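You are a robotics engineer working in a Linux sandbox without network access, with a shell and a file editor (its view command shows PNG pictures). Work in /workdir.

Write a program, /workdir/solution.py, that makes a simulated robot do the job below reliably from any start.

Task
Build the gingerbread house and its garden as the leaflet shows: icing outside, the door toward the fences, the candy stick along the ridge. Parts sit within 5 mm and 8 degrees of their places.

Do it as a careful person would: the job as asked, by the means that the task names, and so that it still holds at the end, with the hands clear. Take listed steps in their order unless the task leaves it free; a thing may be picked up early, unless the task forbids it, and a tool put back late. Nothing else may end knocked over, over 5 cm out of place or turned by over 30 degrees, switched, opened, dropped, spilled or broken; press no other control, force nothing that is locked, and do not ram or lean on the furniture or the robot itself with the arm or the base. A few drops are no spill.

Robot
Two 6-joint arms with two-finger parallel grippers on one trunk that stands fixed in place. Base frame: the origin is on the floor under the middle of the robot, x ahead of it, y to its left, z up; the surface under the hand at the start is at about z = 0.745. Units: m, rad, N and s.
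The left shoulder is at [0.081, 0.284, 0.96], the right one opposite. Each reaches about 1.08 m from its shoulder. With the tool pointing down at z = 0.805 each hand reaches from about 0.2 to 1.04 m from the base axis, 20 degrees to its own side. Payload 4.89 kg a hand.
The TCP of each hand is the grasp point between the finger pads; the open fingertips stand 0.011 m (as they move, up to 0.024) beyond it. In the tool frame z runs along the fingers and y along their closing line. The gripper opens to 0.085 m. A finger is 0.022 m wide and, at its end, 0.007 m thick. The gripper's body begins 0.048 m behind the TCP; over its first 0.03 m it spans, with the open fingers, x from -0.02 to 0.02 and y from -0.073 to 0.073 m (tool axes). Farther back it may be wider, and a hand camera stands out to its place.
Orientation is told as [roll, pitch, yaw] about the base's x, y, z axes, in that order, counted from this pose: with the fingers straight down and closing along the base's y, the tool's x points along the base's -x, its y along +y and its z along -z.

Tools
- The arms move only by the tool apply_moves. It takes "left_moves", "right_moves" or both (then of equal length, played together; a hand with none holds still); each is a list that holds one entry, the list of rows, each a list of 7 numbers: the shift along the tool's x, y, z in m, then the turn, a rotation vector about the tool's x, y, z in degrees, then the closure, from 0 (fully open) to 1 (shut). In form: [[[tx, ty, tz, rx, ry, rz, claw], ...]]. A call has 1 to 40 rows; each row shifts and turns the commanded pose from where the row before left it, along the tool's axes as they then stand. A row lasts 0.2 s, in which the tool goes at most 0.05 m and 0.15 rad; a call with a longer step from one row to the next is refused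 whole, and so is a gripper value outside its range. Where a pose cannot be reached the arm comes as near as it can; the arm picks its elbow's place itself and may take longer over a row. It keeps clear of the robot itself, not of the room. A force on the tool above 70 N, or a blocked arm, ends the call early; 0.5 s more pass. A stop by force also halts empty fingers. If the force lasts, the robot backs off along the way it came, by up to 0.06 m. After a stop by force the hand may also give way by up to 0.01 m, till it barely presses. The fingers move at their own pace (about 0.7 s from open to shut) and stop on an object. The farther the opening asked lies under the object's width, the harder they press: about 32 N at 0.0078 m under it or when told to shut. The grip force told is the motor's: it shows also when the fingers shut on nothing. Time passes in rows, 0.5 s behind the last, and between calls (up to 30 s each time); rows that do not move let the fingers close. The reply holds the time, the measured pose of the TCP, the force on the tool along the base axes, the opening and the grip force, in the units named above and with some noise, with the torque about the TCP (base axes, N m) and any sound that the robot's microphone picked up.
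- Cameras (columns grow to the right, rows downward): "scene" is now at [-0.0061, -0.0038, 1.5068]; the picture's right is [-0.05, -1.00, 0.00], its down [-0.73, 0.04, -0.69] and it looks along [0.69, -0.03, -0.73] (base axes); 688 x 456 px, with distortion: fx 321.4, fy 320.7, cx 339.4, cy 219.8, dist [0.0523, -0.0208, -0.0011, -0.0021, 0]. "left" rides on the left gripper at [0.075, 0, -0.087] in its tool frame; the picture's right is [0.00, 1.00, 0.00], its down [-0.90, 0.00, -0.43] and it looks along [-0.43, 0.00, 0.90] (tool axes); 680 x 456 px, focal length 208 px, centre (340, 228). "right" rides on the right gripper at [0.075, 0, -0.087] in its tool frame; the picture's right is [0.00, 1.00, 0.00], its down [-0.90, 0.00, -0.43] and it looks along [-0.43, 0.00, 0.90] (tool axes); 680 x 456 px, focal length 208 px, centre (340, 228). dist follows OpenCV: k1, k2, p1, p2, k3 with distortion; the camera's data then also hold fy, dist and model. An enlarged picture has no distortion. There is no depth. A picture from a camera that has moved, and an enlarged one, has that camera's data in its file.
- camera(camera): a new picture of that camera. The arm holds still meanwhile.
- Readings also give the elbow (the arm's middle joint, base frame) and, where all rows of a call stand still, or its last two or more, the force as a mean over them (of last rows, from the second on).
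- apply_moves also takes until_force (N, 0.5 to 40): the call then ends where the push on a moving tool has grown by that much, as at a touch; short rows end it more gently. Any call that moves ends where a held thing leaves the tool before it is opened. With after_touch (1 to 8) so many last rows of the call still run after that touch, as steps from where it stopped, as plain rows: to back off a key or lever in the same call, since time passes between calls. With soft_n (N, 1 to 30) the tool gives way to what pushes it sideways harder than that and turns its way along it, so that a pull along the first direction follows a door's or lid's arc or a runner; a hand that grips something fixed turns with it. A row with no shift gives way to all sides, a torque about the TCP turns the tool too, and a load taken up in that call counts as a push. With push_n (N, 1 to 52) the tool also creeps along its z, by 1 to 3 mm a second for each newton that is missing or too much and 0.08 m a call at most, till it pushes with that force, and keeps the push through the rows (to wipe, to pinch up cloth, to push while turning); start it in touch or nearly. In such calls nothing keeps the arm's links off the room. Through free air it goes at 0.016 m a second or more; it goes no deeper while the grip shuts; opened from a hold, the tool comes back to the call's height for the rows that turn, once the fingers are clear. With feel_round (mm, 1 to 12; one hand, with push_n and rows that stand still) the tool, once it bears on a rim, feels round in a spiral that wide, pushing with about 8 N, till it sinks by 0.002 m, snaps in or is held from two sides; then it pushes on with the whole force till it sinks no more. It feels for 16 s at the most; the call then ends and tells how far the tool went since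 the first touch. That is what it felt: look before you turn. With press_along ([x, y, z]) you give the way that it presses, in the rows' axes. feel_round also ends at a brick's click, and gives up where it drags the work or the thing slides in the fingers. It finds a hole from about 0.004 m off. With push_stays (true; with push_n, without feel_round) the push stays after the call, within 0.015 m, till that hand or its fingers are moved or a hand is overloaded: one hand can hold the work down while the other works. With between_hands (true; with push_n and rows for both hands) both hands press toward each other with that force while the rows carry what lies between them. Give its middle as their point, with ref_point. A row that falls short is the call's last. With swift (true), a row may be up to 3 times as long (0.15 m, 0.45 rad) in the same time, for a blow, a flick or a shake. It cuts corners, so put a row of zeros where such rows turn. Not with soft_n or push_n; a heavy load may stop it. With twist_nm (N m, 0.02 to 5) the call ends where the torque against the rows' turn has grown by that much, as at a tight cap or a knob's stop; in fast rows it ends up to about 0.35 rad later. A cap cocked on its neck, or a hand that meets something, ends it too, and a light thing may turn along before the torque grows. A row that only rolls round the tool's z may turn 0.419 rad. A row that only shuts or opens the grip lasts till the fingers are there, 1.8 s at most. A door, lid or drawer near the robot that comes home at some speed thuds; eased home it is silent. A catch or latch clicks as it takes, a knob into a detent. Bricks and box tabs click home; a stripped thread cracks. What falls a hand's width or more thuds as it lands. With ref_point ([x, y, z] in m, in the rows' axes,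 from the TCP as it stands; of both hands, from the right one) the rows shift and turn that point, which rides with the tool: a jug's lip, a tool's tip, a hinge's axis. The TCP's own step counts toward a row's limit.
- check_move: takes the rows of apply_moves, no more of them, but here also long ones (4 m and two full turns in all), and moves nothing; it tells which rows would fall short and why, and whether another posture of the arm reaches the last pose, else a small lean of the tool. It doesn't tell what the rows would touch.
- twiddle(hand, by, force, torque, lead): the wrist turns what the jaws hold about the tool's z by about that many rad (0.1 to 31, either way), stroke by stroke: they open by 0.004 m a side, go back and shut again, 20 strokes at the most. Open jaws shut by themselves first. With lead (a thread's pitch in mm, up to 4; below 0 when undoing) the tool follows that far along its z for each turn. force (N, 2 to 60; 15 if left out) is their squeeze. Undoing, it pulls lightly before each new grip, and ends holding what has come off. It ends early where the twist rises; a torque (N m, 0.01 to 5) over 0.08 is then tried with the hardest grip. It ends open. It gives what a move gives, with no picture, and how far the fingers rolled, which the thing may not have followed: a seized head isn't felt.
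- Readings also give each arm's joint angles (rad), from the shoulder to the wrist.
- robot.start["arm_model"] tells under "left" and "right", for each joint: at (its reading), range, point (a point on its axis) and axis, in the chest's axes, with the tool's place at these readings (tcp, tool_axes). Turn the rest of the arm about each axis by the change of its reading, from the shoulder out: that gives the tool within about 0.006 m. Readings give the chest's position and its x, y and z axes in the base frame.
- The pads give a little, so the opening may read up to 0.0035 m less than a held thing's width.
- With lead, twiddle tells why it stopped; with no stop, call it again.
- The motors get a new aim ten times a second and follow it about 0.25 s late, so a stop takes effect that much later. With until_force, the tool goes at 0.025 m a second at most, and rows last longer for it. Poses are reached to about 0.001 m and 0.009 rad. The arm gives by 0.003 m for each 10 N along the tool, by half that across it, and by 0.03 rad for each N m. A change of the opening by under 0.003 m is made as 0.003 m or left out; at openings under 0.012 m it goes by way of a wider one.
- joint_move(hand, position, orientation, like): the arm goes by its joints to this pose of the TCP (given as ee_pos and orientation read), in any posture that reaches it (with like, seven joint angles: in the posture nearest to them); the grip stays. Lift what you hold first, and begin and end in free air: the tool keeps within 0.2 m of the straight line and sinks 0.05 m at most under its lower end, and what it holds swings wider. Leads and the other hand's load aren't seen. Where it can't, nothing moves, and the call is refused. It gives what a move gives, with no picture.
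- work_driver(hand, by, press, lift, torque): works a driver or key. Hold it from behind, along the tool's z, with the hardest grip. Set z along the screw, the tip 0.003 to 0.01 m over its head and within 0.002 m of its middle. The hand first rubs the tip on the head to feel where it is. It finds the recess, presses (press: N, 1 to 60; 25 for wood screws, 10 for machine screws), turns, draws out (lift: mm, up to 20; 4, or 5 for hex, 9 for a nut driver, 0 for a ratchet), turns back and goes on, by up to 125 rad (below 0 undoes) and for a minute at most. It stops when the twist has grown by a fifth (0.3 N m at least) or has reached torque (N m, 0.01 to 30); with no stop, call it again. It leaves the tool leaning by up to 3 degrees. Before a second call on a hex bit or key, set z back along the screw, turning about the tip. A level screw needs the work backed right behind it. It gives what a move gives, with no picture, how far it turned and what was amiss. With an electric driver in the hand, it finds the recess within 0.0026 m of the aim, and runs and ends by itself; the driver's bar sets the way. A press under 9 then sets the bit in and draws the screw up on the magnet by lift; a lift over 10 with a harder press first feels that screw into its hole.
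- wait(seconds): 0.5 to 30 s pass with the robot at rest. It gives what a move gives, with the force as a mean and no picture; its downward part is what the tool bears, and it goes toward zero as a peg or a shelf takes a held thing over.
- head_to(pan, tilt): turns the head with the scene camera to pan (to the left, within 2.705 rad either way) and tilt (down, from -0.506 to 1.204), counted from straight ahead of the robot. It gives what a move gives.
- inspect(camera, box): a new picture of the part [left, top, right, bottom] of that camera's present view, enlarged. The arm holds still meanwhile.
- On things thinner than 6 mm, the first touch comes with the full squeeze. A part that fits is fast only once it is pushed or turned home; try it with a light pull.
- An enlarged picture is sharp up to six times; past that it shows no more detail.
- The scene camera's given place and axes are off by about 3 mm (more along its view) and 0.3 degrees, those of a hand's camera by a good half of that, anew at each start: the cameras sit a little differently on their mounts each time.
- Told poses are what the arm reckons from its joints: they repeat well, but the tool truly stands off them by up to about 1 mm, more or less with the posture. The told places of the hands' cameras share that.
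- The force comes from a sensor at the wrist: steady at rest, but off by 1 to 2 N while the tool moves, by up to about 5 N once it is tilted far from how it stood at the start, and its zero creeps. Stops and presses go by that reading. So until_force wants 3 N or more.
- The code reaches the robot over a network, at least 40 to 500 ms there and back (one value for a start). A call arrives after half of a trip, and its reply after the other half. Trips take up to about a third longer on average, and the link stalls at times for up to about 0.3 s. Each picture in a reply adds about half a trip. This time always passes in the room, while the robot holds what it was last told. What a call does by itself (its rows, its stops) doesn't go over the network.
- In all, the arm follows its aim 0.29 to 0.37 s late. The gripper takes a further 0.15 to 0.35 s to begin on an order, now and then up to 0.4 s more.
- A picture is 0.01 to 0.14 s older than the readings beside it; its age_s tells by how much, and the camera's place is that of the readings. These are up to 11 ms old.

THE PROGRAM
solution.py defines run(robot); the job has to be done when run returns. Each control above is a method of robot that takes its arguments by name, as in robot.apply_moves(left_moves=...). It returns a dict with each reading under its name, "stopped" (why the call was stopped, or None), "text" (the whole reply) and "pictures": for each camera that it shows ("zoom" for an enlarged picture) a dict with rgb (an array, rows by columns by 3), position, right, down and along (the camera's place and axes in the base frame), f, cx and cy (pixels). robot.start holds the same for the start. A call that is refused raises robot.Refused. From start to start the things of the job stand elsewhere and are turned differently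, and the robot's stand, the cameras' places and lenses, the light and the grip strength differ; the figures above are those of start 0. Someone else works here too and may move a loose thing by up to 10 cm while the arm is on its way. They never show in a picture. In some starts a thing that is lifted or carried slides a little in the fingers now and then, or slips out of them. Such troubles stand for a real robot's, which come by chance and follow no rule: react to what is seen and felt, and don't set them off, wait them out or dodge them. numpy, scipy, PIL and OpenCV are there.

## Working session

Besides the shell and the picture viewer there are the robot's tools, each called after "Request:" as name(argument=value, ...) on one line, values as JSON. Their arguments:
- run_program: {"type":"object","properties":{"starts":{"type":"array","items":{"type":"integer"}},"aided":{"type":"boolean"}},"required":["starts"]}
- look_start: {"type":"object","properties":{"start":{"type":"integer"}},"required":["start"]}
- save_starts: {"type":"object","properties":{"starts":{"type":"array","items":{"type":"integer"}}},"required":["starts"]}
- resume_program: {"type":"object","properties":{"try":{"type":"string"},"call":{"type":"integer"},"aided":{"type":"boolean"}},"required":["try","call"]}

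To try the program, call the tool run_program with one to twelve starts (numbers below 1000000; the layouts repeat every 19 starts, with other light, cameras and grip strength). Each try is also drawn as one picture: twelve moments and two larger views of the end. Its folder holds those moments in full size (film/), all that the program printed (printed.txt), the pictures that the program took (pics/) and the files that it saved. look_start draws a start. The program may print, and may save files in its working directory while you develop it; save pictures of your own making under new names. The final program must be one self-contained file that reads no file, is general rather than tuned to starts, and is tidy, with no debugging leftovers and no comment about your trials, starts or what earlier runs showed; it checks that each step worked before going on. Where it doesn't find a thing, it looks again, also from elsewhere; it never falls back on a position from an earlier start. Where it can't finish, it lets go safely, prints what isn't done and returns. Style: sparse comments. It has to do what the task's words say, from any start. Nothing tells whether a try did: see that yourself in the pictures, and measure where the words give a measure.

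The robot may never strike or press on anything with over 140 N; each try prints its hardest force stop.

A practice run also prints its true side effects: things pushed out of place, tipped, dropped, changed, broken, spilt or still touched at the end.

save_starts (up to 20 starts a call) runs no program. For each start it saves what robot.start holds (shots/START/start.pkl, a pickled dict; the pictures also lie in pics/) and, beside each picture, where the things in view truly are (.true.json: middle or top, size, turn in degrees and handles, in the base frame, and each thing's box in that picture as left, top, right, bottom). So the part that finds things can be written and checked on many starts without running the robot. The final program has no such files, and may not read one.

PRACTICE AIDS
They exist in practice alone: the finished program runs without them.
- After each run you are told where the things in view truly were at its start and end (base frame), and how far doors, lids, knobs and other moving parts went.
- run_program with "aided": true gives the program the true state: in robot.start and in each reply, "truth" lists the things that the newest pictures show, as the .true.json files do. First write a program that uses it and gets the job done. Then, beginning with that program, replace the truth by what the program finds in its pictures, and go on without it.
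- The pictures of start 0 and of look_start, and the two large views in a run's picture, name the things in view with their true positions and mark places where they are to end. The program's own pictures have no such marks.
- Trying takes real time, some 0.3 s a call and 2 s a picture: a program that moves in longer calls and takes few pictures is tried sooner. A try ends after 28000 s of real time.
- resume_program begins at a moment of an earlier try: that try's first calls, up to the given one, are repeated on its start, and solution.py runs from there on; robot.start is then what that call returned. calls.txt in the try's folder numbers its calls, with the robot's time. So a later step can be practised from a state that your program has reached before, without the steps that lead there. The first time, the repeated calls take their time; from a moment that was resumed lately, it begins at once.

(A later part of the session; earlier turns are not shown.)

```bash
cd /workdir; cat dev/src/a_math.py dev/src/b_*.py
```

```text
"""Builds the gingerbread house and its garden in the order of the leaflet."""
from copy import copy
from functools import cached_property, lru_cache

import cv2
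import numpy as np
from numpy.linalg import inv
from scipy.ndimage import maximum_filter1d
from scipy.spatial import Delaunay
from scipy.spatial.transform import Rotation

MM = 1e-3
DEG = np.pi / 180
X, Y, Z = np.eye(3)
DOWN = np.diag([-1.0, 1.0, -1.0, 1.0])


# ---------------------------------------------------------------- poses

def frame(R=np.eye(3), p=(0, 0, 0)):
    T = np.eye(4)
    T[:3, :3], T[:3, 3] = R, p
    return T


def shift(x, y=None, z=None):
    return frame(p=x if y is None else (x, y, z))


def turn(axis, angle=1.0):
    return frame(Rotation.from_rotvec(np.asarray(axis, float) * angle).as_matrix())


def carry(T, points):
    return points @ T[:3, :3].T + T[:3, 3]


def to_pose(twist):
    return shift(twist[:3]) @ turn(twist[3:])


def to_twist(T):
    return np.r_[T[:3, 3], Rotation.from_matrix(T[:3, :3]).as_rotvec()]


def gap(A, B):
    """Distance and angle between two poses."""
    d = to_twist(inv(A) @ B)
    return np.linalg.norm(d[:3]), np.linalg.norm(d[3:])


def unit(v):
    return v / (np.linalg.norm(v, axis=-1, keepdims=True) + 1e-12)


def wrap(angle):
    return (angle + np.pi) % (2 * np.pi) - np.pi


def yaw_of(T):
    return np.arctan2(T[1, 0], T[0, 0])


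def swing(a, b):
    """Rotation vector of the shortest turn from direction a to direction b."""
    axis = np.cross(a, b)
    return unit(axis) * np.arctan2(np.linalg.norm(axis), a @ b)


def raised(T, height):
    return shift(0, 0, height) @ T


def way_out(T):
    """The direction nearest to upward in which a tool's fingers slide off what is between them."""
    return unit(Z - T[2, 1] * T[:3, 1])


def backed(T, distance):
    return shift(way_out(T) * distance) @ T


def line(A, B, step, angle_step=0.14):
    """Poses along the straight way from A (left out) to B."""
    d = to_twist(inv(A) @ B)
    n = int(np.ceil(max(np.linalg.norm(d[:3]) / step, np.linalg.norm(d[3:]) / angle_step, 1e-6)))
    return [A @ to_pose(d * k / n) for k in range(1, n + 1)]


# ---------------------------------------------------------------- the kit (sizes in mm)

def at(x, y, z=0, yaw=0):
    return shift(x * MM, y * MM, z * MM) @ turn(Z, yaw * DEG)


def normal_of(face):
    return unit(np.cross(face - face[0], np.roll(face, -1, 0) - face[0]).sum(0))


def prism(outline, y0, y1):
    """Faces of an anticlockwise outline in x and z, drawn out along y."""
    front, back = (np.array([(x, y, z) for x, z in outline]) * MM for y in (y0, y1))
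    rim = [np.array([front[i], front[i - 1], back[i - 1], back[i]]) for i in range(len(front))]
    return [front, back[::-1]] + rim


def block(x0, x1, y0, y1, z0, z1):
    return prism([(x0, z0), (x1, z0), (x1, z1), (x0, z1)], y0, y1)


def box(x0, x1, y0, y1, z0, z1):
    """Pose and half sizes."""
    return at((x0 + x1) / 2, (y0 + y1) / 2, (z0 + z1) / 2), np.array([x1 - x0, y1 - y0, z1 - z0]) * MM / 2


def box_gap(points, boxes):
    """The least distance from the points to the boxes."""
    gaps = [np.linalg.norm(np.maximum(abs(carry(inv(place), points)) - half, 0), axis=1).min(initial=1)
            for place, half in boxes]
    return min(gaps)


def lathe(profile, place=np.eye(4), n=20):
    """Faces of a profile of (radius, z), listed upward, turned about z."""
    a = np.arange(n) * 2 * np.pi / n
    rings = [carry(place, np.c_[r * np.cos(a), r * np.sin(a), np.full(n, z)] * MM) for r, z in profile]
    walls = [np.array([lo[i - 1], lo[i], hi[i], hi[i - 1]])
             for lo, hi in zip(rings, rings[1:]) for i in range(n)]
    return [rings[0][::-1], rings[-1]] + walls


def mirrored(half):
    return half + [(-x, z) for x, z in half[::-1] if x]


def triangles(face):
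    if len(face) == 4:
        return face[[[0, 1, 2], [0, 2, 3]]]
    flat = np.delete(face, np.argmax(abs(normal_of(face))), 1).astype(np.float32) / MM
    keep = [t for t in Delaunay(flat).simplices
            if cv2.pointPolygonTest(flat, tuple(map(float, flat[t].mean(0))), False) > 0]
    return face[np.array(keep)]


def outline_marks(x0, x1, y0, y1, z, inward, colour):
    """Edges of a level rectangle whose inside (inward = 1) or outside (-1) has the colour."""
    c = np.array([(x0, y0, z), (x1, y0, z), (x1, y1, z), (x0, y1, z)]) * MM
    return [(c[i - 1], c[i], Z, Z, inward * np.cross(Z, unit(c[i] - c[i - 1])), TONES[colour], (1, 0, 0))
            for i in range(4)]


class Shape:
    """Triangles that hide, edges that are fitted to pictures, and points on the surface."""

    def __init__(self, pieces, marks=(), fillet=0.0):
        edges, tris = list(marks), []
        for faces, colour in pieces:
            seen = {}
            for face in faces:
                n = normal_of(face)
                tris += [(t, n, colour or "") for t in triangles(face)]
                for a, b in zip(face, np.roll(face, -1, 0)):
                    key = frozenset((tuple(a.round(6)), tuple(b.round(6))))
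                    if key in seen and colour:
                        m = seen[key]
                        radius = fillet if np.cross(n, m) @ unit(b - a) > 0.3 else 0.0
                        edges.append((a, b, n, m, -(n + m), TONES[colour], (0, n @ m < 0.75, radius)))
                    seen[key] = n
        self.tris, self.facing, self.colours = (np.array(column) for column in zip(*tris))
        self.edges = np.array(edges, float).reshape(-1, 7, 3)
        self.corners = np.unique(self.tris.reshape(-1, 3).round(6), axis=0)
        self.middle = (self.corners.min(0) + self.corners.max(0)) / 2
        self.half = self.corners.max(0) - self.middle
        self.radius = np.linalg.norm(self.corners - self.middle, axis=1).max()

    @cached_property
    def surface(self):
        """Points about 2.5 mm apart, and the triangle of each."""
        found = []
        for a, b, c in self.tris:
            n = int(max(np.linalg.norm([a - b, b - c, c - a], axis=1)) / (2 * MM)) + 1
            u, v = np.array(np.triu_indices(n + 1))[:, :, None] / n
            found.append(a + u * (b - a) + (1 - v) * (c - a))
        owner = np.repeat(np.arange(len(found)), [len(points) for points in found])
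        found = np.vstack(found)
        keep = np.unique((found / (2.5 * MM)).round() @ (1, 1e3, 1e6), return_index=True)[1]
        return found[keep], owner[keep]


def boxy(boxes, marks=(), colour=None):
    shape = Shape([([carry(place, face) for face in block(*np.outer(half / MM, (-1, 1)).ravel())], colour)
                   for place, half in boxes], marks)
    shape.boxes = boxes
    return shape


# Directions in (r, g, b) in which each colour stands out from what is around it.
TONES = {"brown": (0.35, 0, -1), "white": (0, 0, 1), "tan": (1, 0, 0), "red": (0.6, -1, 0), "green": (-1, 1, -0.3),
         "pale": (0, 0, 0)}

TABLE, FLOOR = 0.745, 0.751
THICK, BOARD_TOP = 7 * MM, 10 * MM
HEAD_AT, HEAD_RADIUS = 46 * MM, 10.5 * MM
HEAD = [(4.2, -11.5), (7.6, -10), (9.6, -7.8), (10.5, -5)]
HEAD = [(r, 46 + z) for r, z in [(1, -12)] + HEAD + [(r, -z) for r, z in HEAD[::-1]] + [(1, 12)]]
GUMDROP = [(8, 7), (7.7, 14), (7.1, 18.5), (6, 20.4), (4.5, 21)]
MAN_HEAD = [(10.5 * np.cos(a), 56.5 + 10.5 * np.sin(a)) for a in np.arange(-54, 90, 18) * DEG]
OUTLINES = {
    "gable": [(45, 0), (45, 45.4), (51.7, 38.7), (64.5, 51.5), (59.5, 56.5), (53, 50), (0, 103)],
    "side": [(39, 0), (39, 55)],
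    "tree": [(10, 0), (10, 17.5), (25.5, 17.5), (14, 37.5), (20.5, 37.5), (10, 55.5), (14.3, 55.5), (0, 77.7)],
    "man": [(14, 0), (14, 18), (9, 34), (21, 36), (23, 41), (21, 45), (5.5, 46)] + MAN_HEAD + [(0, 67)],
    "fence": [(30, 0), (30, 30), (22.5, 37), (15, 30), (7.5, 37), (0, 30)],
}
SHAPES = {kind: Shape([(prism(mirrored(half), -3.5, 3.5), "brown")], fillet=0.5 * MM)
          for kind, half in OUTLINES.items()}
SHAPES["roof"] = Shape([(block(-36.5, 36.5, -65, 65, 0, 7), "brown")]
                       + [(lathe(GUMDROP, shift(0, y * MM, 0), 14), colour)
                          for y, colour in ((-42, "red"), (0, "green"), (42, "red"))], fillet=0.7 * MM)
SHAPES["candy"] = Shape([(lathe([(6, -55), (6, 55)], turn(X, np.pi / 2)), "white")])
SHAPES["lollipop"] = Shape([(lathe([(2.5, 0), (2.5, 35)]), "pale"), (lathe(HEAD), "red")])


def roof_place(side):
    return at(0, 36.5, 101, 90 - 90 * side) @ turn(Y, 45 * DEG) @ at(38, 0)


# The leaflet's steps: kind, marking, place on the base. Icing is on a part's -y face, and
# the base's -y side is the one with the fences. All boards have z = 0 at FLOOR.
STEPS = [
    [("gable", "door", at(0, -12.5, -2)), ("gable", "window", at(0, 82.5, -2, 180))],
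    [("side", "windows", at(41.5, 35, -2, 90)), ("side", "windows", at(-41.5, 35, -2, -90))],
    [("roof", None, roof_place(1)), ("roof", None, roof_place(-1))],
    [("candy", None, at(0, 35, 107.5))],
    [("tree", None, at(96, 35, -2)), ("tree", None, at(-96, 35, -2))],
    [("man", None, at(42, -50, -2)), ("lollipop", None, at(105, -50, -2)), ("lollipop", None, at(-105, -50, -2))],
    [("fence", None, at(62, -87, -2)), ("fence", None, at(-62, -87, -2))],
]
SLOTS = {
    "base": [(kind, place) for step in STEPS for kind, _, place in step],
    "rack": [("gable", at(-50, 100)), ("gable", at(-50, 35)), ("side", at(-50, -30)), ("side", at(-50, -95)),
             ("tree", at(85, 100)), ("tree", at(85, 35)), ("man", at(85, -30)),
             ("lollipop", at(40, -95)), ("lollipop", at(100, -95))],
    "tray": [("fence", at(-60, -90)), ("fence", at(45, -90)), ("candy", at(103, 45, 14))],
}
RAILS = {"rack": [(-109.5, 118, y - 12, y + 12) for y in (-95, -30, 35, 100)], "tray": [(-110, 95, -102, -78)]}


def slot_marks(slots, colour, play):
    marks = []
    for kind, place in slots:
        if kind in OUTLINES or kind == "lollipop":
            half = np.add((OUTLINES[kind][0][0], 3.5), play) if kind in OUTLINES else (2.85, 2.85)
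            w, d = abs(place[:2, :2] @ half)
            x, y = place[:2, 3] / MM
            marks += outline_marks(x - w, x + w, y - d, y + d, 10, -1, colour)
    return marks


def tray_shape(name, extras):
    rails, slots = RAILS[name], SLOTS[name]
    rims = [(-130, 130, -135, -131), (-130, 130, 131, 135), (-130, -126, -131, 131), (126, 130, -131, 131)]
    boxes = [(-130, 130, -135, 135, -6, 0)] + [(*r, 0, 3) for r in rims] + [(*r, 0, 10) for r in rails] + extras
    marks = outline_marks(-126.1, 126.1, -131.5, 131.5, 3, -1, "tan") + slot_marks(slots, "tan", (1.1, 0.7))
    for rail in rails:
        marks += outline_marks(*rail, 10, 1, "tan")
    return boxy([box(*sides) for sides in boxes], marks)


SHAPES["base"] = boxy([box(-126.4, 126.4, -101.3, 101.3, 0, 10), box(-130, 130, -105, 105, -6, 0)],
                      outline_marks(-126.3, 126.3, -101.3, 101.3, 10, 1, "white")
                      + slot_marks(SLOTS["base"], "white", (0.6, 0.35)))
SHAPES["rack"] = tray_shape("rack", [])
SHAPES["tray"] = tray_shape("tray", [(x, x + 6, y - 5, y + 5, 0, 14) for x in (90.5, 109.5) for y in (4, 86)])
SHAPES["leaflet"] = boxy([(at(0, 0, -6) @ turn(X, 60 * DEG) @ at(0, 148.5), np.array([210, 148.5, 1]) * MM)], (), "white")


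# ---------------------------------------------------------------- the gripper (tool axes)

LENS = np.array([0.075, 0, -0.087])


def fingertip(width):
    """How far the fingertips stand beyond the TCP at an opening."""
    return np.sqrt(0.057 ** 2 - (width / 2 - 0.0058) ** 2) - 0.0327


def gripper_boxes(width):
    """Poses and half sizes of the boxes that make up the gripper, its camera last."""
    h, tip = width / 2 / MM, fingertip(width) / MM
    bars = [((h + 3.75, tip), (h + 3.75, tip - 38), 7.5, 11),
            ((h + 10, tip - 6.5), (h + 10, tip - 46), 6, 7.5),
            ((h + 5, tip - 48), (h + 29.5, tip - 49), 13, 13.5),
            ((h + 9, tip - 37), (13, -83), 13, 19.5),
            ((h + 24, tip - 48), (58 + 0.15 * h, -66 - 0.55 * h), 13, 13.5),
            ((25, -92), (62, -68 - 0.5 * h), 20, 12),
            ((15, -49), (15, -105), 50, 19),
            ((18, -102), (18, -200), 40, 38)]
    boxes = []
    for a, b, thickness, half_x in bars:
        a, b = np.array([0, *a]) * MM, np.array([0, *b]) * MM
        along = unit(b - a)
        place = frame(np.c_[X, np.cross(along, X), along], (a + b) / 2)
        half = np.array([half_x * MM, thickness / 2 * MM, np.linalg.norm(b - a) / 2])
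        boxes += [(place, half), (turn(Z, np.pi) @ place, half)]
    return boxes + [(shift(0.055, 0, -0.116), np.array([0.025, 0.008, 0.011])),
                    (shift(0.081, 0, -0.0996) @ turn(Y, -25.5 * DEG), np.array([0.016, 0.016, 0.0135]))]


@lru_cache
def gripper_shape(width, with_camera=True):
    return boxy(gripper_boxes(width)[:None if with_camera else -2])
```

```bash
cd /workdir; cat dev/src/c_vision.py
```

```text
# ---------------------------------------------------------------- fitting shapes to pictures

def slack(mm, deg):
    """Expected error of a pose: along and about its three axes."""
    return np.r_[np.broadcast_to(mm, 3) * MM, np.broadcast_to(deg, 3) * DEG]


class View:
    """One picture, with the parts of the robot that stood in its way."""

    def __init__(self, picture, camera):
        axes = np.array([picture["right"], picture["down"], picture["along"]]).T
        self.told = frame(Rotation.from_matrix(axes).as_matrix(), picture["position"])
        self.camera, self.pose, self.error = camera, self.told @ camera.pose, slack(0.25, 0.04)
        self.f, self.centre = picture["f"], np.array([picture["cx"], picture["cy"]]) - 0.5
        self.rgb = cv2.GaussianBlur(np.asarray(picture["rgb"], np.float32) / camera.cast, (0, 0), 0.8)
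        self.size = np.array(self.rgb.shape[1::-1])
        self.hands, self.balls, self.closed = [], np.zeros((0, 4)), {}

    def project(self, points):
        q = carry(inv(self.pose), points)
        return self.centre + self.f * q[..., :2] / np.maximum(q[..., 2:], 1e-3)

    def rays(self, uv):
        uv = np.asarray(uv, float)
        return unit(np.append((uv - self.centre) / self.f, np.ones_like(uv[..., :1]), -1)) @ self.pose[:3, :3].T

    def at_height(self, uv, z):
        d, eye = self.rays(uv), self.pose[:3, 3]
        return eye + d * (z - eye[2]) / np.minimum(d[..., 2:], -1e-3)

    def shows(self, uv, margin=2):
        return ((uv > margin) & (uv < self.size - 1 - margin)).all(-1)

    def colours(self, uv):
        grid = np.asarray(uv, np.float32).reshape(len(uv), -1, 2)
        found = cv2.remap(self.rgb, grid, None, cv2.INTER_LINEAR, borderMode=cv2.BORDER_REPLICATE)
        return found.reshape(*uv.shape[:-1], 3)

    def pixels_per_mm(self, point):
        return self.f * MM / np.linalg.norm(point - self.pose[:3, 3])

    def gingerbread(self, point):
        """The picture's brownness, with the icing of things as far off as the point filled in."""
        size = 2 * int(np.clip(3.5 * self.pixels_per_mm(point), 2, 12)) + 1
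        if size not in self.closed:
            self.closed[size] = cv2.morphologyEx(brownness(self.rgb).astype(np.float32), cv2.MORPH_CLOSE, disc(size))
        return self.closed[size]

    def covered_by(self, bodies):
        covered = np.zeros(self.rgb.shape[:2], np.uint8)
        for body in [*bodies, *self.hands]:
            tris = carry(body.pose, body.shape.tris)
            tris = tris[(carry(inv(self.pose), tris)[..., 2] > 0.01).all(1)]
            for triangle in self.project(tris).round().astype(np.int32):
                cv2.fillConvexPoly(covered, triangle, 1)
        return cv2.dilate(covered, np.ones((5, 5))) > 0

    def sees(self, points, blockers):
        eye = self.pose[:3, 3]
        seen = self.shows(self.project(points), 3) & ((points - eye) @ self.pose[:3, 2] > 0.02)
        seen[seen] = ~hidden(eye, points[seen], [*blockers, *self.hands], self.balls)
        return seen


def disc(pixels):
    return cv2.getStructuringElement(cv2.MORPH_ELLIPSE, (int(pixels) | 1,) * 2)


def brownness(rgb):
    """1 for gingerbread, -0.6 for the table, whose brown is paler but deepens in the shade, -1 for all else."""
    r, g, b = np.moveaxis(np.log(rgb + 4), -1, 0)
    depth = r - g + 0.15 * (np.maximum(r, 4.4) - 5.1)
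    return np.where((r - g > 0.2) & (r - g < 0.95) & (g - b > 0.25), np.clip((depth - 0.35) / 0.05, -0.6, 1), -1)


def has_colour(rgb, colour):
    r, g, b = np.moveaxis(np.log(rgb + 4), -1, 0)
    rg, gb = r - g, g - b
    if colour == "red":
        return (rg > 0.62) & (gb < 0.28)
    if colour == "green":
        return (rg < -0.22) & (gb > 0.18)
    if colour == "brown":
        return brownness(rgb) > 0
    if colour == "pink":
        return (rg > 0.17) & (gb < 0.3 * rg) & (r > np.log(70))
    if colour == "blue":
        return (rg + gb < 0) & (rg > -0.3)
    return (abs(rg) < 0.17) & (abs(gb) < 0.19) & (g > np.log(70))


class Body:
    """A shape at a pose, with the error that the pose may have about a pivot in its own frame."""

    def __init__(self, shape, pose, error=slack(0, 0), pivot=None):
        self.shape, self.pose, self.error = shape, pose, error
        self.pivot = np.eye(4) if pivot is None else pivot
        self.score, self.count, self.spread = 0.0, 0, error

    @property
    def middle(self):
        return carry(self.pose, self.shape.middle)

    @property
    def corners(self):
        return carry(self.pose, self.shape.corners)


def hidden(eye, points, bodies, balls=np.zeros((0, 4))):
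    rays = points - eye
    out = (np.linalg.norm(np.cross(unit(rays)[:, None], balls[:, :3] - eye), axis=2) < balls[:, 3]).any(1)
    ranges = np.linalg.norm(rays, axis=1)
    for body in bodies:
        middle = body.middle - eye
        near = np.flatnonzero(~out & (np.linalg.norm(np.cross(rays, middle), axis=1) < body.shape.radius * ranges))
        if len(near):
            tris = carry(body.pose, body.shape.tris) - eye
            tris = tris[np.einsum("ij,ij->i", body.shape.facing @ body.pose[:3, :3].T, tris[:, 0]) < -1e-5]
            tris = tris[abs(np.linalg.det(tris)) > 1e-14]
            w = np.einsum("nk,tkj->jnt", rays[near], np.linalg.inv(tris), optimize=True)
            out[near] = ((w.min(0) >= 0) & (w.sum(0) > 1 + 0.8 * MM / ranges[near, None])).any(1)
    return out


def edge_samples(view, body, blockers, spacing):
    """Points on the body's edges that the view shows, their normals in the picture, and tones."""
    eye = carry(inv(body.pose), view.pose[:3, 3])
    a, b, n1, n2, inward, tone, flags = body.shape.edges.transpose(1, 0, 2)
    sight = unit(eye - (a + b) / 2)
    f1, f2 = (n1 * sight).sum(1), (n2 * sight).sum(1)
    outline = f1 * f2 < 0
    crease = (np.minimum(f1, f2) > 0.12) & (flags[:, :2].any(1))
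    ends = np.stack([carry(body.pose, a), carry(body.pose, b)])
    length = np.linalg.norm(np.diff(view.project(ends), axis=0)[0], axis=1)
    ahead = (carry(inv(view.pose), ends)[..., 2] > 0.02).all(0)
    count = np.where((outline | crease) & ahead & (length > 2.5), np.clip(length / spacing, 1, 80).round(), 0)
    e = np.repeat(np.arange(len(a)), count.astype(int))
    t = (np.arange(len(e)) - np.searchsorted(e, e) + 0.5) / count[e]
    local = a[e] + t[:, None] * (b - a)[e]
    keep = view.sees(carry(body.pose, local), blockers)
    e, local = e[keep], local[keep]

    # A rounded edge shows where the line of sight grazes it, or at the middle of its rounding.
    out = unit(n1 + n2)[e]
    graze = unit(np.cross((b - a)[e], eye - local))
    graze *= np.sign((graze * out).sum(1))[:, None]
    depth = 1 / np.maximum((out * n1[e]).sum(1), 0.7)
    local = local + flags[e, 2:] * (np.where(outline[e, None], graze, out) - out * depth[:, None])

    uv = view.project(carry(body.pose, local))
    along = unit(view.project(carry(body.pose, local + 1e-4 * unit(b - a)[e])) - uv)
    normal = np.c_[-along[:, 1], along[:, 0]]
    side = view.project(carry(body.pose, local + 1e-4 * unit(inward[e]))) - uv
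    normal *= np.where((normal * side).sum(1) < 0, -1, 1)[:, None]
    return carry(body.pose, local), uv, normal, tone[e] * (outline[e] | (flags[e, 0] > 0))[:, None]


def edge_strength(view, uv, normal, tone, reach):
    """How strongly the picture changes across each sample's edge, from -reach to reach pixels."""
    steps = np.arange(-reach - 1, reach + 2)[None, :, None]
    along = np.c_[normal[:, 1], -normal[:, 0]][:, None]
    lanes = [view.colours(uv[:, None] + steps * normal[:, None] + k * along) for k in (-1.5, 0, 1.5)]
    profile = sum(lanes) / 3
    change = (profile[:, 2:] - profile[:, :-2]) / 2
    strength = np.linalg.norm(change, axis=2)
    strength -= 0.7 * np.linalg.norm(lanes[2] - lanes[0], axis=2)[:, 1:-1] / 3
    agree = (unit(change) * unit(tone)[:, None]).sum(2)
    strength *= np.where(tone.any(1)[:, None], np.clip(0.4 + 3 * agree, 0, 1), 1)
    return np.maximum(strength, 0)


def edge_peaks(strength):
    """Offsets and weights (0 to 1) of the local maxima; the weight is 0 where there is none."""
    lo, mid, hi = strength[:, :-2], strength[:, 1:-1], strength[:, 2:]
    curve = np.minimum(lo - 2 * mid + hi, -1e-6)
    offset = np.arange(mid.shape[1]) - mid.shape[1] // 2 + np.clip((lo - hi) / (2 * curve), -0.5, 0.5)
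    return offset, ((mid >= lo) & (mid > hi)) * np.clip((mid - 1.5) / (mid + 6), 0, 1)


def pixel_rates(view, points, normal, pivot):
    """Pixels along the normals per unit twist of the points about the pivot."""
    q = carry(inv(view.pose), points)
    g = np.c_[normal, -(normal * q[:, :2]).sum(1) / q[:, 2]] * (view.f / q[:, 2:])
    g = g @ view.pose[:3, :3].T @ pivot[:3, :3]
    return np.c_[g, np.cross(carry(inv(pivot), points), g)]


def moved(pose, pivot, twist):
    return pivot @ to_pose(twist) @ inv(pivot) @ pose


def search(views, body, blockers):
    """The twist within the body's error at which its edges meet the pictures' edges best."""
    tables = []
    for view in views:
        points, uv, normal, tone = edge_samples(view, body, [body, *blockers], 7)
        if len(uv) > 5:
            pick = np.linspace(0, len(uv) - 1, min(len(uv), 350)).astype(int)
            rates = pixel_rates(view, points[pick], normal[pick], body.pose @ body.pivot) * body.error
            span = np.percentile(np.linalg.norm(rates, axis=1), 80)
            reach = int(np.clip(2.5 * span, 4, 90))
            weights = edge_peaks(edge_strength(view, uv[pick], normal[pick], tone[pick], reach + 1))[1]
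            tables.append((rates, np.pad(weights, ((0, 0), (1, 1))), span))
    if not tables:
        return np.zeros(6)
    rng = np.random.default_rng(0)
    tries = rng.normal(size=(4000, 6))
    for scale in (0.3, 0.2, 0.12, 0.07, 0.04):
        score, total = 0, 0
        for rates, weights, span in tables:
            width = max(1, int(round(span * scale)))
            table = sum(maximum_filter1d(weights, 2 * w + 1, axis=1) for w in (width, width // 2))
            table[:, [0, -1]] = table.mean()
            index = np.clip((tries @ rates.T).round().astype(int) + table.shape[1] // 2, 0, table.shape[1] - 1)
            score = score + table[np.arange(len(table)), index].sum(1)
            total += len(table)
        best = tries[np.argsort(0.004 * (tries ** 2).sum(1) - score / total)[:60]]
        tries = np.vstack([best, np.repeat(best, 25, 0) + scale * rng.normal(size=(1500, 6))])
    return best[0] * body.error


def refine(views, bodies, blockers=(), cameras=(), first=(), widths=(2.5, 1.6, 1.0, 0.8)):
    """Moves the bodies, the views and the cameras' mounts, each within its error, till the edges agree."""
    things = [*bodies, *cameras, *views]
    span = {thing: slice(6 * k, 6 * k + 6) for k, thing in enumerate(things)}
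    starts = {thing: thing.pose for thing in things}
    pivots = {**starts, **{body: body.pose @ body.pivot for body in bodies}}
    error = np.concatenate([thing.error for thing in things]) + 1e-9
    x = np.r_[first, np.zeros(len(error) - len(first))]
    info = np.diag(error ** -2)

    def place():
        for thing in things:
            thing.pose = moved(starts[thing], pivots[thing], x[span[thing]])
        for view in views:
            if view.camera in cameras:
                view.pose = view.pose @ to_pose(x[span[view.camera]])

    for width in widths:
        place()
        rows = []
        for view in views:
            for k, body in enumerate(bodies):
                points, uv, normal, tone = edge_samples(view, body, [*bodies, *blockers], 5)
                if len(uv):
                    rates = np.zeros((len(uv), len(x)))
                    rates[:, span[body]] = pixel_rates(view, points, normal, pivots[body])
                    rates[:, span[view]] = -pixel_rates(view, points, normal, pivots[view])
                    if view.camera in cameras:
                        rates[:, span[view.camera]] = rates[:, span[view]]
                    grain = np.hypot(0.8, 0.2 * MM * view.f / np.linalg.norm(points - view.pose[:3, 3], axis=1))
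                    peaks = edge_peaks(edge_strength(view, uv, normal, tone, int(5 * width) + 2))
                    rows.append((rates, *peaks, grain, np.full(len(uv), k)))
        if not rows:
            break
        rates, offset, weight, grain, owner = (np.concatenate(column) for column in zip(*rows))
        step = np.zeros(len(x))
        for _ in range(8):
            miss = (offset - (rates @ step)[:, None]) / grain[:, None]
            match = weight * np.exp(-0.5 * (miss / width) ** 2)
            pick = np.arange(len(match)), match.argmax(1)
            w = match[pick] / (2 * grain) ** 2
            info = rates.T @ (rates * w[:, None]) + np.diag(error ** -2)
            pull = rates.T @ (w * offset[pick]) - x / error ** 2
            step = error * np.linalg.solve(info * np.outer(error, error), pull * error)
        x += step
        agree = (weight > 0.12) & (abs(miss) < 1.3)
        for k, body in enumerate(bodies):
            body.count = int((owner == k).sum())
            body.score = agree[owner == k].any(1).sum() / max(body.count, 8)
    place()
    spread = error * np.sqrt(np.diag(np.linalg.inv(info * np.outer(error, error))))
    for body in bodies:
        body.spread = spread[span[body]]


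def locate(views, body, blockers=()):
    """Fits one body, leaving the views where they are."""
    fixed = [copy(view) for view in views]
    for view in fixed:
        view.error = slack(0.1, 0.015)
    refine(fixed, [body], blockers, first=search(views, body, blockers))
    return body


def colour_match(views, body, blockers=()):
    """The share of the body's visible surface that has its colour, averaged over its colours."""
    local, owner = body.shape.surface
    pick = np.random.default_rng(0).permutation(len(local))[:900]
    points, owner = carry(body.pose, local[pick]), owner[pick]
    facing, colours = body.shape.facing[owner] @ body.pose[:3, :3].T, body.shape.colours[owner]
    hits = {}
    for view in views:
        seen = (facing * unit(view.pose[:3, 3] - points)).sum(1) > 0.25
        seen[seen] = view.sees(points[seen], [body, *blockers])
        for colour in set(colours[seen]):
            uv = view.project(points[seen & (colours == colour)])
            if colour == "brown":
                found = view.gingerbread(body.middle)[tuple(uv.round().astype(int).T[::-1])] > -0.2
            else:
                found = has_colour(view.colours(uv), colour)
            hits.setdefault(colour, []).extend(found)
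    shares = [np.mean(found) for found in hits.values() if len(found) > 3]
    return np.mean(shares) if shares else 0.0


def silhouette_poses(views, shape, point, known, ground):
    """Poses near a point, turned any way, in which a shape covers most of the gingerbread that is not known."""
    rng = np.random.default_rng(0)
    layers = []
    for view in views:
        layer = view.gingerbread(point) * ~view.covered_by(known)
        layers.append(np.pad(cv2.GaussianBlur(layer, (0, 0), view.pixels_per_mm(point)), 1))

    def worth(turns, middles, samples):
        local, owner = shape.surface
        pick, R = rng.permutation(len(local))[:samples], turns.as_matrix()
        points = (local[pick] - shape.middle) @ R.transpose(0, 2, 1) + middles[:, None]
        sunk = np.clip((ground(points) - points[..., 2]) / (3 * MM), 0, 1)
        total = -0.5 * sunk.mean(1)
        for view, layer in zip(views, layers):
            u, v = np.clip(view.project(points).round().astype(int) + 1, 0, view.size + 1).transpose(2, 0, 1)
            shown = np.maximum(unit(view.pose[:3, 3] - point) @ R @ shape.facing[owner[pick]].T, 0)
            total += (layer[v, u] * shown * (1 - sunk)).mean(1) / len(views)
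        return total

    turns, middles = Rotation.random(8000, random_state=0), point + rng.normal(size=(8000, 3)) * 0.01
    values = worth(turns, middles, 120)
    for scale in 0.8 ** np.arange(12):
        parent = np.repeat(np.argsort(-values)[:int(16 + 90 * scale ** 2)], 30)
        steps = rng.normal(size=(len(parent), 6)) * slack(4, 10) * scale
        steps[::30] = 0
        turns, middles = Rotation.from_rotvec(steps[:, 3:]) * turns[parent], middles[parent] + steps[:, :3]
        values = worth(turns, middles, int(120 / scale ** 0.7))
        best = values.reshape(-1, 30).argmax(1) + np.arange(0, len(parent), 30)
        turns, middles, values = turns[best], middles[best], values[best]
    return [frame(R, middle) @ shift(-shape.middle) for R, middle in zip(turns.as_matrix(), middles)]


class Camera:
    """Its pose is the correction from where the camera is told to be to where it is."""

    def __init__(self, robot, name, picture, arms):
        self.robot, self.name, self.arms = robot, name, arms
        self.arm = next((arm for arm in arms if arm.name == name), None)
        self.pose, self.cast = np.eye(4), np.ones(3, np.float32)
        self.error = slack((2, 2, 2.5), 0.2) if self.arm else slack((3, 3, 5), 0.3)
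        self.whole = View(picture, self)
        self.mount = inv(self.arm.pose) @ self.whole.told if self.arm else None

    def balance(self, views, base):
        """Scales the colours so that the base's top is the same white for every camera."""
        top = carry(base.pose, np.mgrid[-0.11:0.11:0.01, -0.09:0.09:0.01, 0.01:0.011].reshape(3, -1).T)
        rgb = np.vstack([view.colours(view.project(top))[view.sees(top, [])] for view in views])
        cast = np.percentile(rgb, 65, axis=0).astype(np.float32) / 215
        self.cast = self.cast * cast
        for view in views:
            view.rgb /= cast

    def look(self, points):
        """An enlarged picture that takes in the points."""
        if self.arm:
            self.whole.pose = self.arm.pose @ self.mount
        size = self.whole.size
        uv = np.clip(self.whole.project(points), 0, size)
        half = np.clip(max(np.ptp(uv, axis=0) / size) * 0.53, 1 / 12, 0.5) * size
        centre = np.clip((uv.min(0) + uv.max(0)) / 2, half, size - half)
        box = [int(round(side)) for side in (*(centre - half), *(centre + half))]
        picture = self.robot.inspect(camera=self.name, box=box)["pictures"]["zoom"]
        view = View(picture, self)
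        view.hands = [Body(gripper_shape(round(arm.width / 0.004) * 0.004, arm is not self.arm), arm.pose)
                      for arm in self.arms]
        view.balls = np.vstack([view.balls] + [arm.balls(arm.pose) for arm in self.arms if not self.arm])
        return view
```

```bash
cd /workdir; cat dev/src/d_arm.py
```

```text
# ---------------------------------------------------------------- an arm

UPPER_ARM, FOREARM, WRIST_ASIDE, WRIST_LINK, HAND = 0.425, 0.392, 0.134, 0.1, 0.242
STRETCH, SPIN, OPEN = 0.811, 2.98, 0.085


class Trouble(Exception):
    """A step did not go as planned."""


class Mishap(Trouble):
    """A step failed that may work when it is done another way."""


class Arm:
    """A posture is the wrist's place, then its pitch, its sideways bend and its spin."""

    def __init__(self, robot, name):
        self.robot, self.name = robot, name
        self.side = 1 if name == "left" else -1
        self.shoulder = np.array([0.06, 0.42 * self.side, 0.96])
        self.home = at(490, 440 * self.side, 1100, 26 * self.side) @ turn(X, -32 * DEG * self.side) @ DOWN
        self.read(robot.start)
        self.opening, self.load, self.grasp, self.hold = OPEN, None, None, None

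    def read(self, reply):
        angles, position = reply[self.name + "_orientation"], reply[self.name + "_ee_pos"]
        self.pose = frame(Rotation.from_euler("xyz", angles).as_matrix(), position) @ DOWN
        self.width = reply[self.name + "_grip_width"]
        self.squeeze = reply[self.name + "_grip_force"]
        self.force = np.array(reply.get(self.name + "_mean force", reply[self.name + "_ft_force"]))

    def axes(self, wrist):
        x, y, _ = wrist - self.shoulder
        pan = np.arctan2(y, x) + self.side * np.arcsin(min(WRIST_ASIDE / np.hypot(x, y), 1))
        return np.array([np.cos(pan), np.sin(pan), 0]), np.array([-np.sin(pan), np.cos(pan), 0])

    def posture(self, T):
        x, z = T[:3, 0], T[:3, 2]
        wrist = T[:3, 3] - HAND * z
        out, across = self.axes(wrist)
        link = unit(np.cross(z, across))
        return np.r_[wrist, np.arctan2(-link[2], link @ out), np.arccos(np.clip(z @ across, -1, 1)),
                     np.arctan2(x @ np.cross(link, z), -x @ link)]

    def pose_of(self, q):
        out, across = self.axes(q[:3])
        link = np.cos(q[3]) * out - np.sin(q[3]) * Z
        z = np.cos(q[4]) * across + np.sin(q[4]) * np.cross(across, link)
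        x = np.sin(q[5]) * np.cross(link, z) - np.cos(q[5]) * link
        return frame(np.c_[x, np.cross(z, x), z], q[:3] + HAND * z)

    def span(self, q):
        """From the shoulder to the forearm's end: outward and upward."""
        v = q[:3] - self.shoulder
        return np.array([v @ self.axes(q[:3])[0] - WRIST_LINK * np.cos(q[3]), v[2] + WRIST_LINK * np.sin(q[3])])

    def spare(self, T):
        """Reach to spare at a pose; negative where the arm cannot take it."""
        q = self.posture(T)
        span = self.span(q)
        if abs(q[5]) > SPIN or not 0.3 < q[4] < 2.8 or not -2.0 < q[3] < 1.1 or span[0] < 0.2:
            return -1.0
        return STRETCH - np.linalg.norm(span)

    def drawn_in(self, q, spare=0.002):
        """The posture, moved toward the shoulder as far as the reach asks."""
        q = q.copy()
        for _ in range(3):
            out, up = self.span(q)
            excess = out - np.sqrt(max((STRETCH - spare) ** 2 - up ** 2, 0.1))
            q[:3] -= max(excess, 0) * unit((q[:3] - self.shoulder) * (1, 1, 0))
        return q

    def balls(self, T):
        """Centres and radii of balls that fill the arm from its elbow to its hand."""
        q = self.posture(T)
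        out, across = self.axes(q[:3])
        inward, span = -self.side * across, self.span(q)
        reach = min(np.linalg.norm(span), STRETCH)
        lean = np.arctan2(*span) - np.arccos((UPPER_ARM ** 2 + reach ** 2 - FOREARM ** 2) / (2 * UPPER_ARM * reach))
        elbow = self.shoulder + UPPER_ARM * (np.sin(lean) * out + np.cos(lean) * Z)
        end = self.shoulder + span[0] * out + span[1] * Z
        knee = end + WRIST_ASIDE * inward
        link, z = unit(q[:3] - knee), T[:3, 2]
        links = [(elbow, end, 14), (end - 0.03 * inward, knee, 6), (knee - 0.03 * link, q[:3], 5),
                 (q[:3] - 0.03 * z, q[:3] + 0.08 * z, 5)]
        centres = np.vstack([np.linspace(a, b, count) for a, b, count in links])
        return np.c_[centres, np.full(len(centres), 0.05)]

    def follow(self, poses, **options):
        """Plays the poses as rows; tells whether a stop ended them early."""
        claw = float(np.clip(1 - self.opening / OPEN, 0, 1))
        for k in range(0, len(poses), 40):
            way = [self.pose] + poses[k:k + 40]
            steps = [to_twist(inv(a) @ b) for a, b in zip(way, way[1:])]
            rows = [[*map(float, d[:3]), *map(float, d[3:] / DEG), claw] for d in steps]
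            reply = self.robot.apply_moves(**{self.name + "_moves": [rows]}, **options)
            self.read(reply)
            log(self, reply, options)  # DEV
            if reply["stopped"]:
                return True
            distance, angle = gap(way[-1], self.pose)
            if any("out of reach" in key for key in reply) or distance > 0.012 or angle > 0.05:
                raise Trouble("the arm fell short")
        return False

    def go(self, T, step=0.04, **options):
        return self.follow(line(self.pose, T, step), **options)

    def lower(self, T, point, step, up=Z, **options):
        """Brings a point of the tool over its place at pose T, and down to it; small turns would jolt it."""
        way = carry(T, point) - carry(self.pose, point)
        down = (way @ up) * up
        across = int(np.linalg.norm(way - down) / 0.004) + 1
        n = max(int(np.linalg.norm(down) / step) + 1, across)
        shifts = [(way - down) * min(k / across, 1) + down * min(k / n, 1) for k in range(1, n + 4)]
        return self.follow([shift(by) @ self.pose for by in shifts], **options)

    def rise(self, height, step=0.004, up=Z):
        return self.go(self.pose_of(self.drawn_in(self.posture(shift(up * height) @ self.pose), 0)), step)

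    def turn_to(self, T, within=0.009):
        if gap(self.pose, T)[1] > within:
            self.go(T, 0.008, until_force=5)

    def grip(self, opening):
        self.opening = opening
        self.follow([self.pose])

    def pinch(self, grasp):
        """Closes on a part. A biscuit is dented by the full squeeze, so the grip on it is tightened by steps."""
        self.grip(grasp.width if grasp.force else grasp.squeeze)
        for k in range(9 if grasp.force else 0):
            self.grip(min(grasp.width + 0.004, OPEN))
            self.grip(grasp.squeeze - (0.12 * k + 0.03 * k ** 2) * MM)
            if self.squeeze > grasp.force:
                return

    def holds(self):
        if self.squeeze < 0.7:
            self.read(self.robot.wait(seconds=0.5))
        return self.squeeze >= 0.7

    def sweep(self, postures):
        """Poses along straight lines between postures, short enough for rows."""
        poses = []
        for a, b in zip(postures, postures[1:]):
            fine = [self.pose_of(a + (b - a) * t) for t in np.linspace(0, 1, 7)]
            worst = np.max([gap(A, B) for A, B in zip(fine, fine[1:])], axis=0) * 6
            n = int(np.ceil(max(worst / (0.042, 0.13)) - 0.02))
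            poses += [self.pose_of(a + (b - a) * k / n) for k in range(1, n + 1)]
        return poses
```

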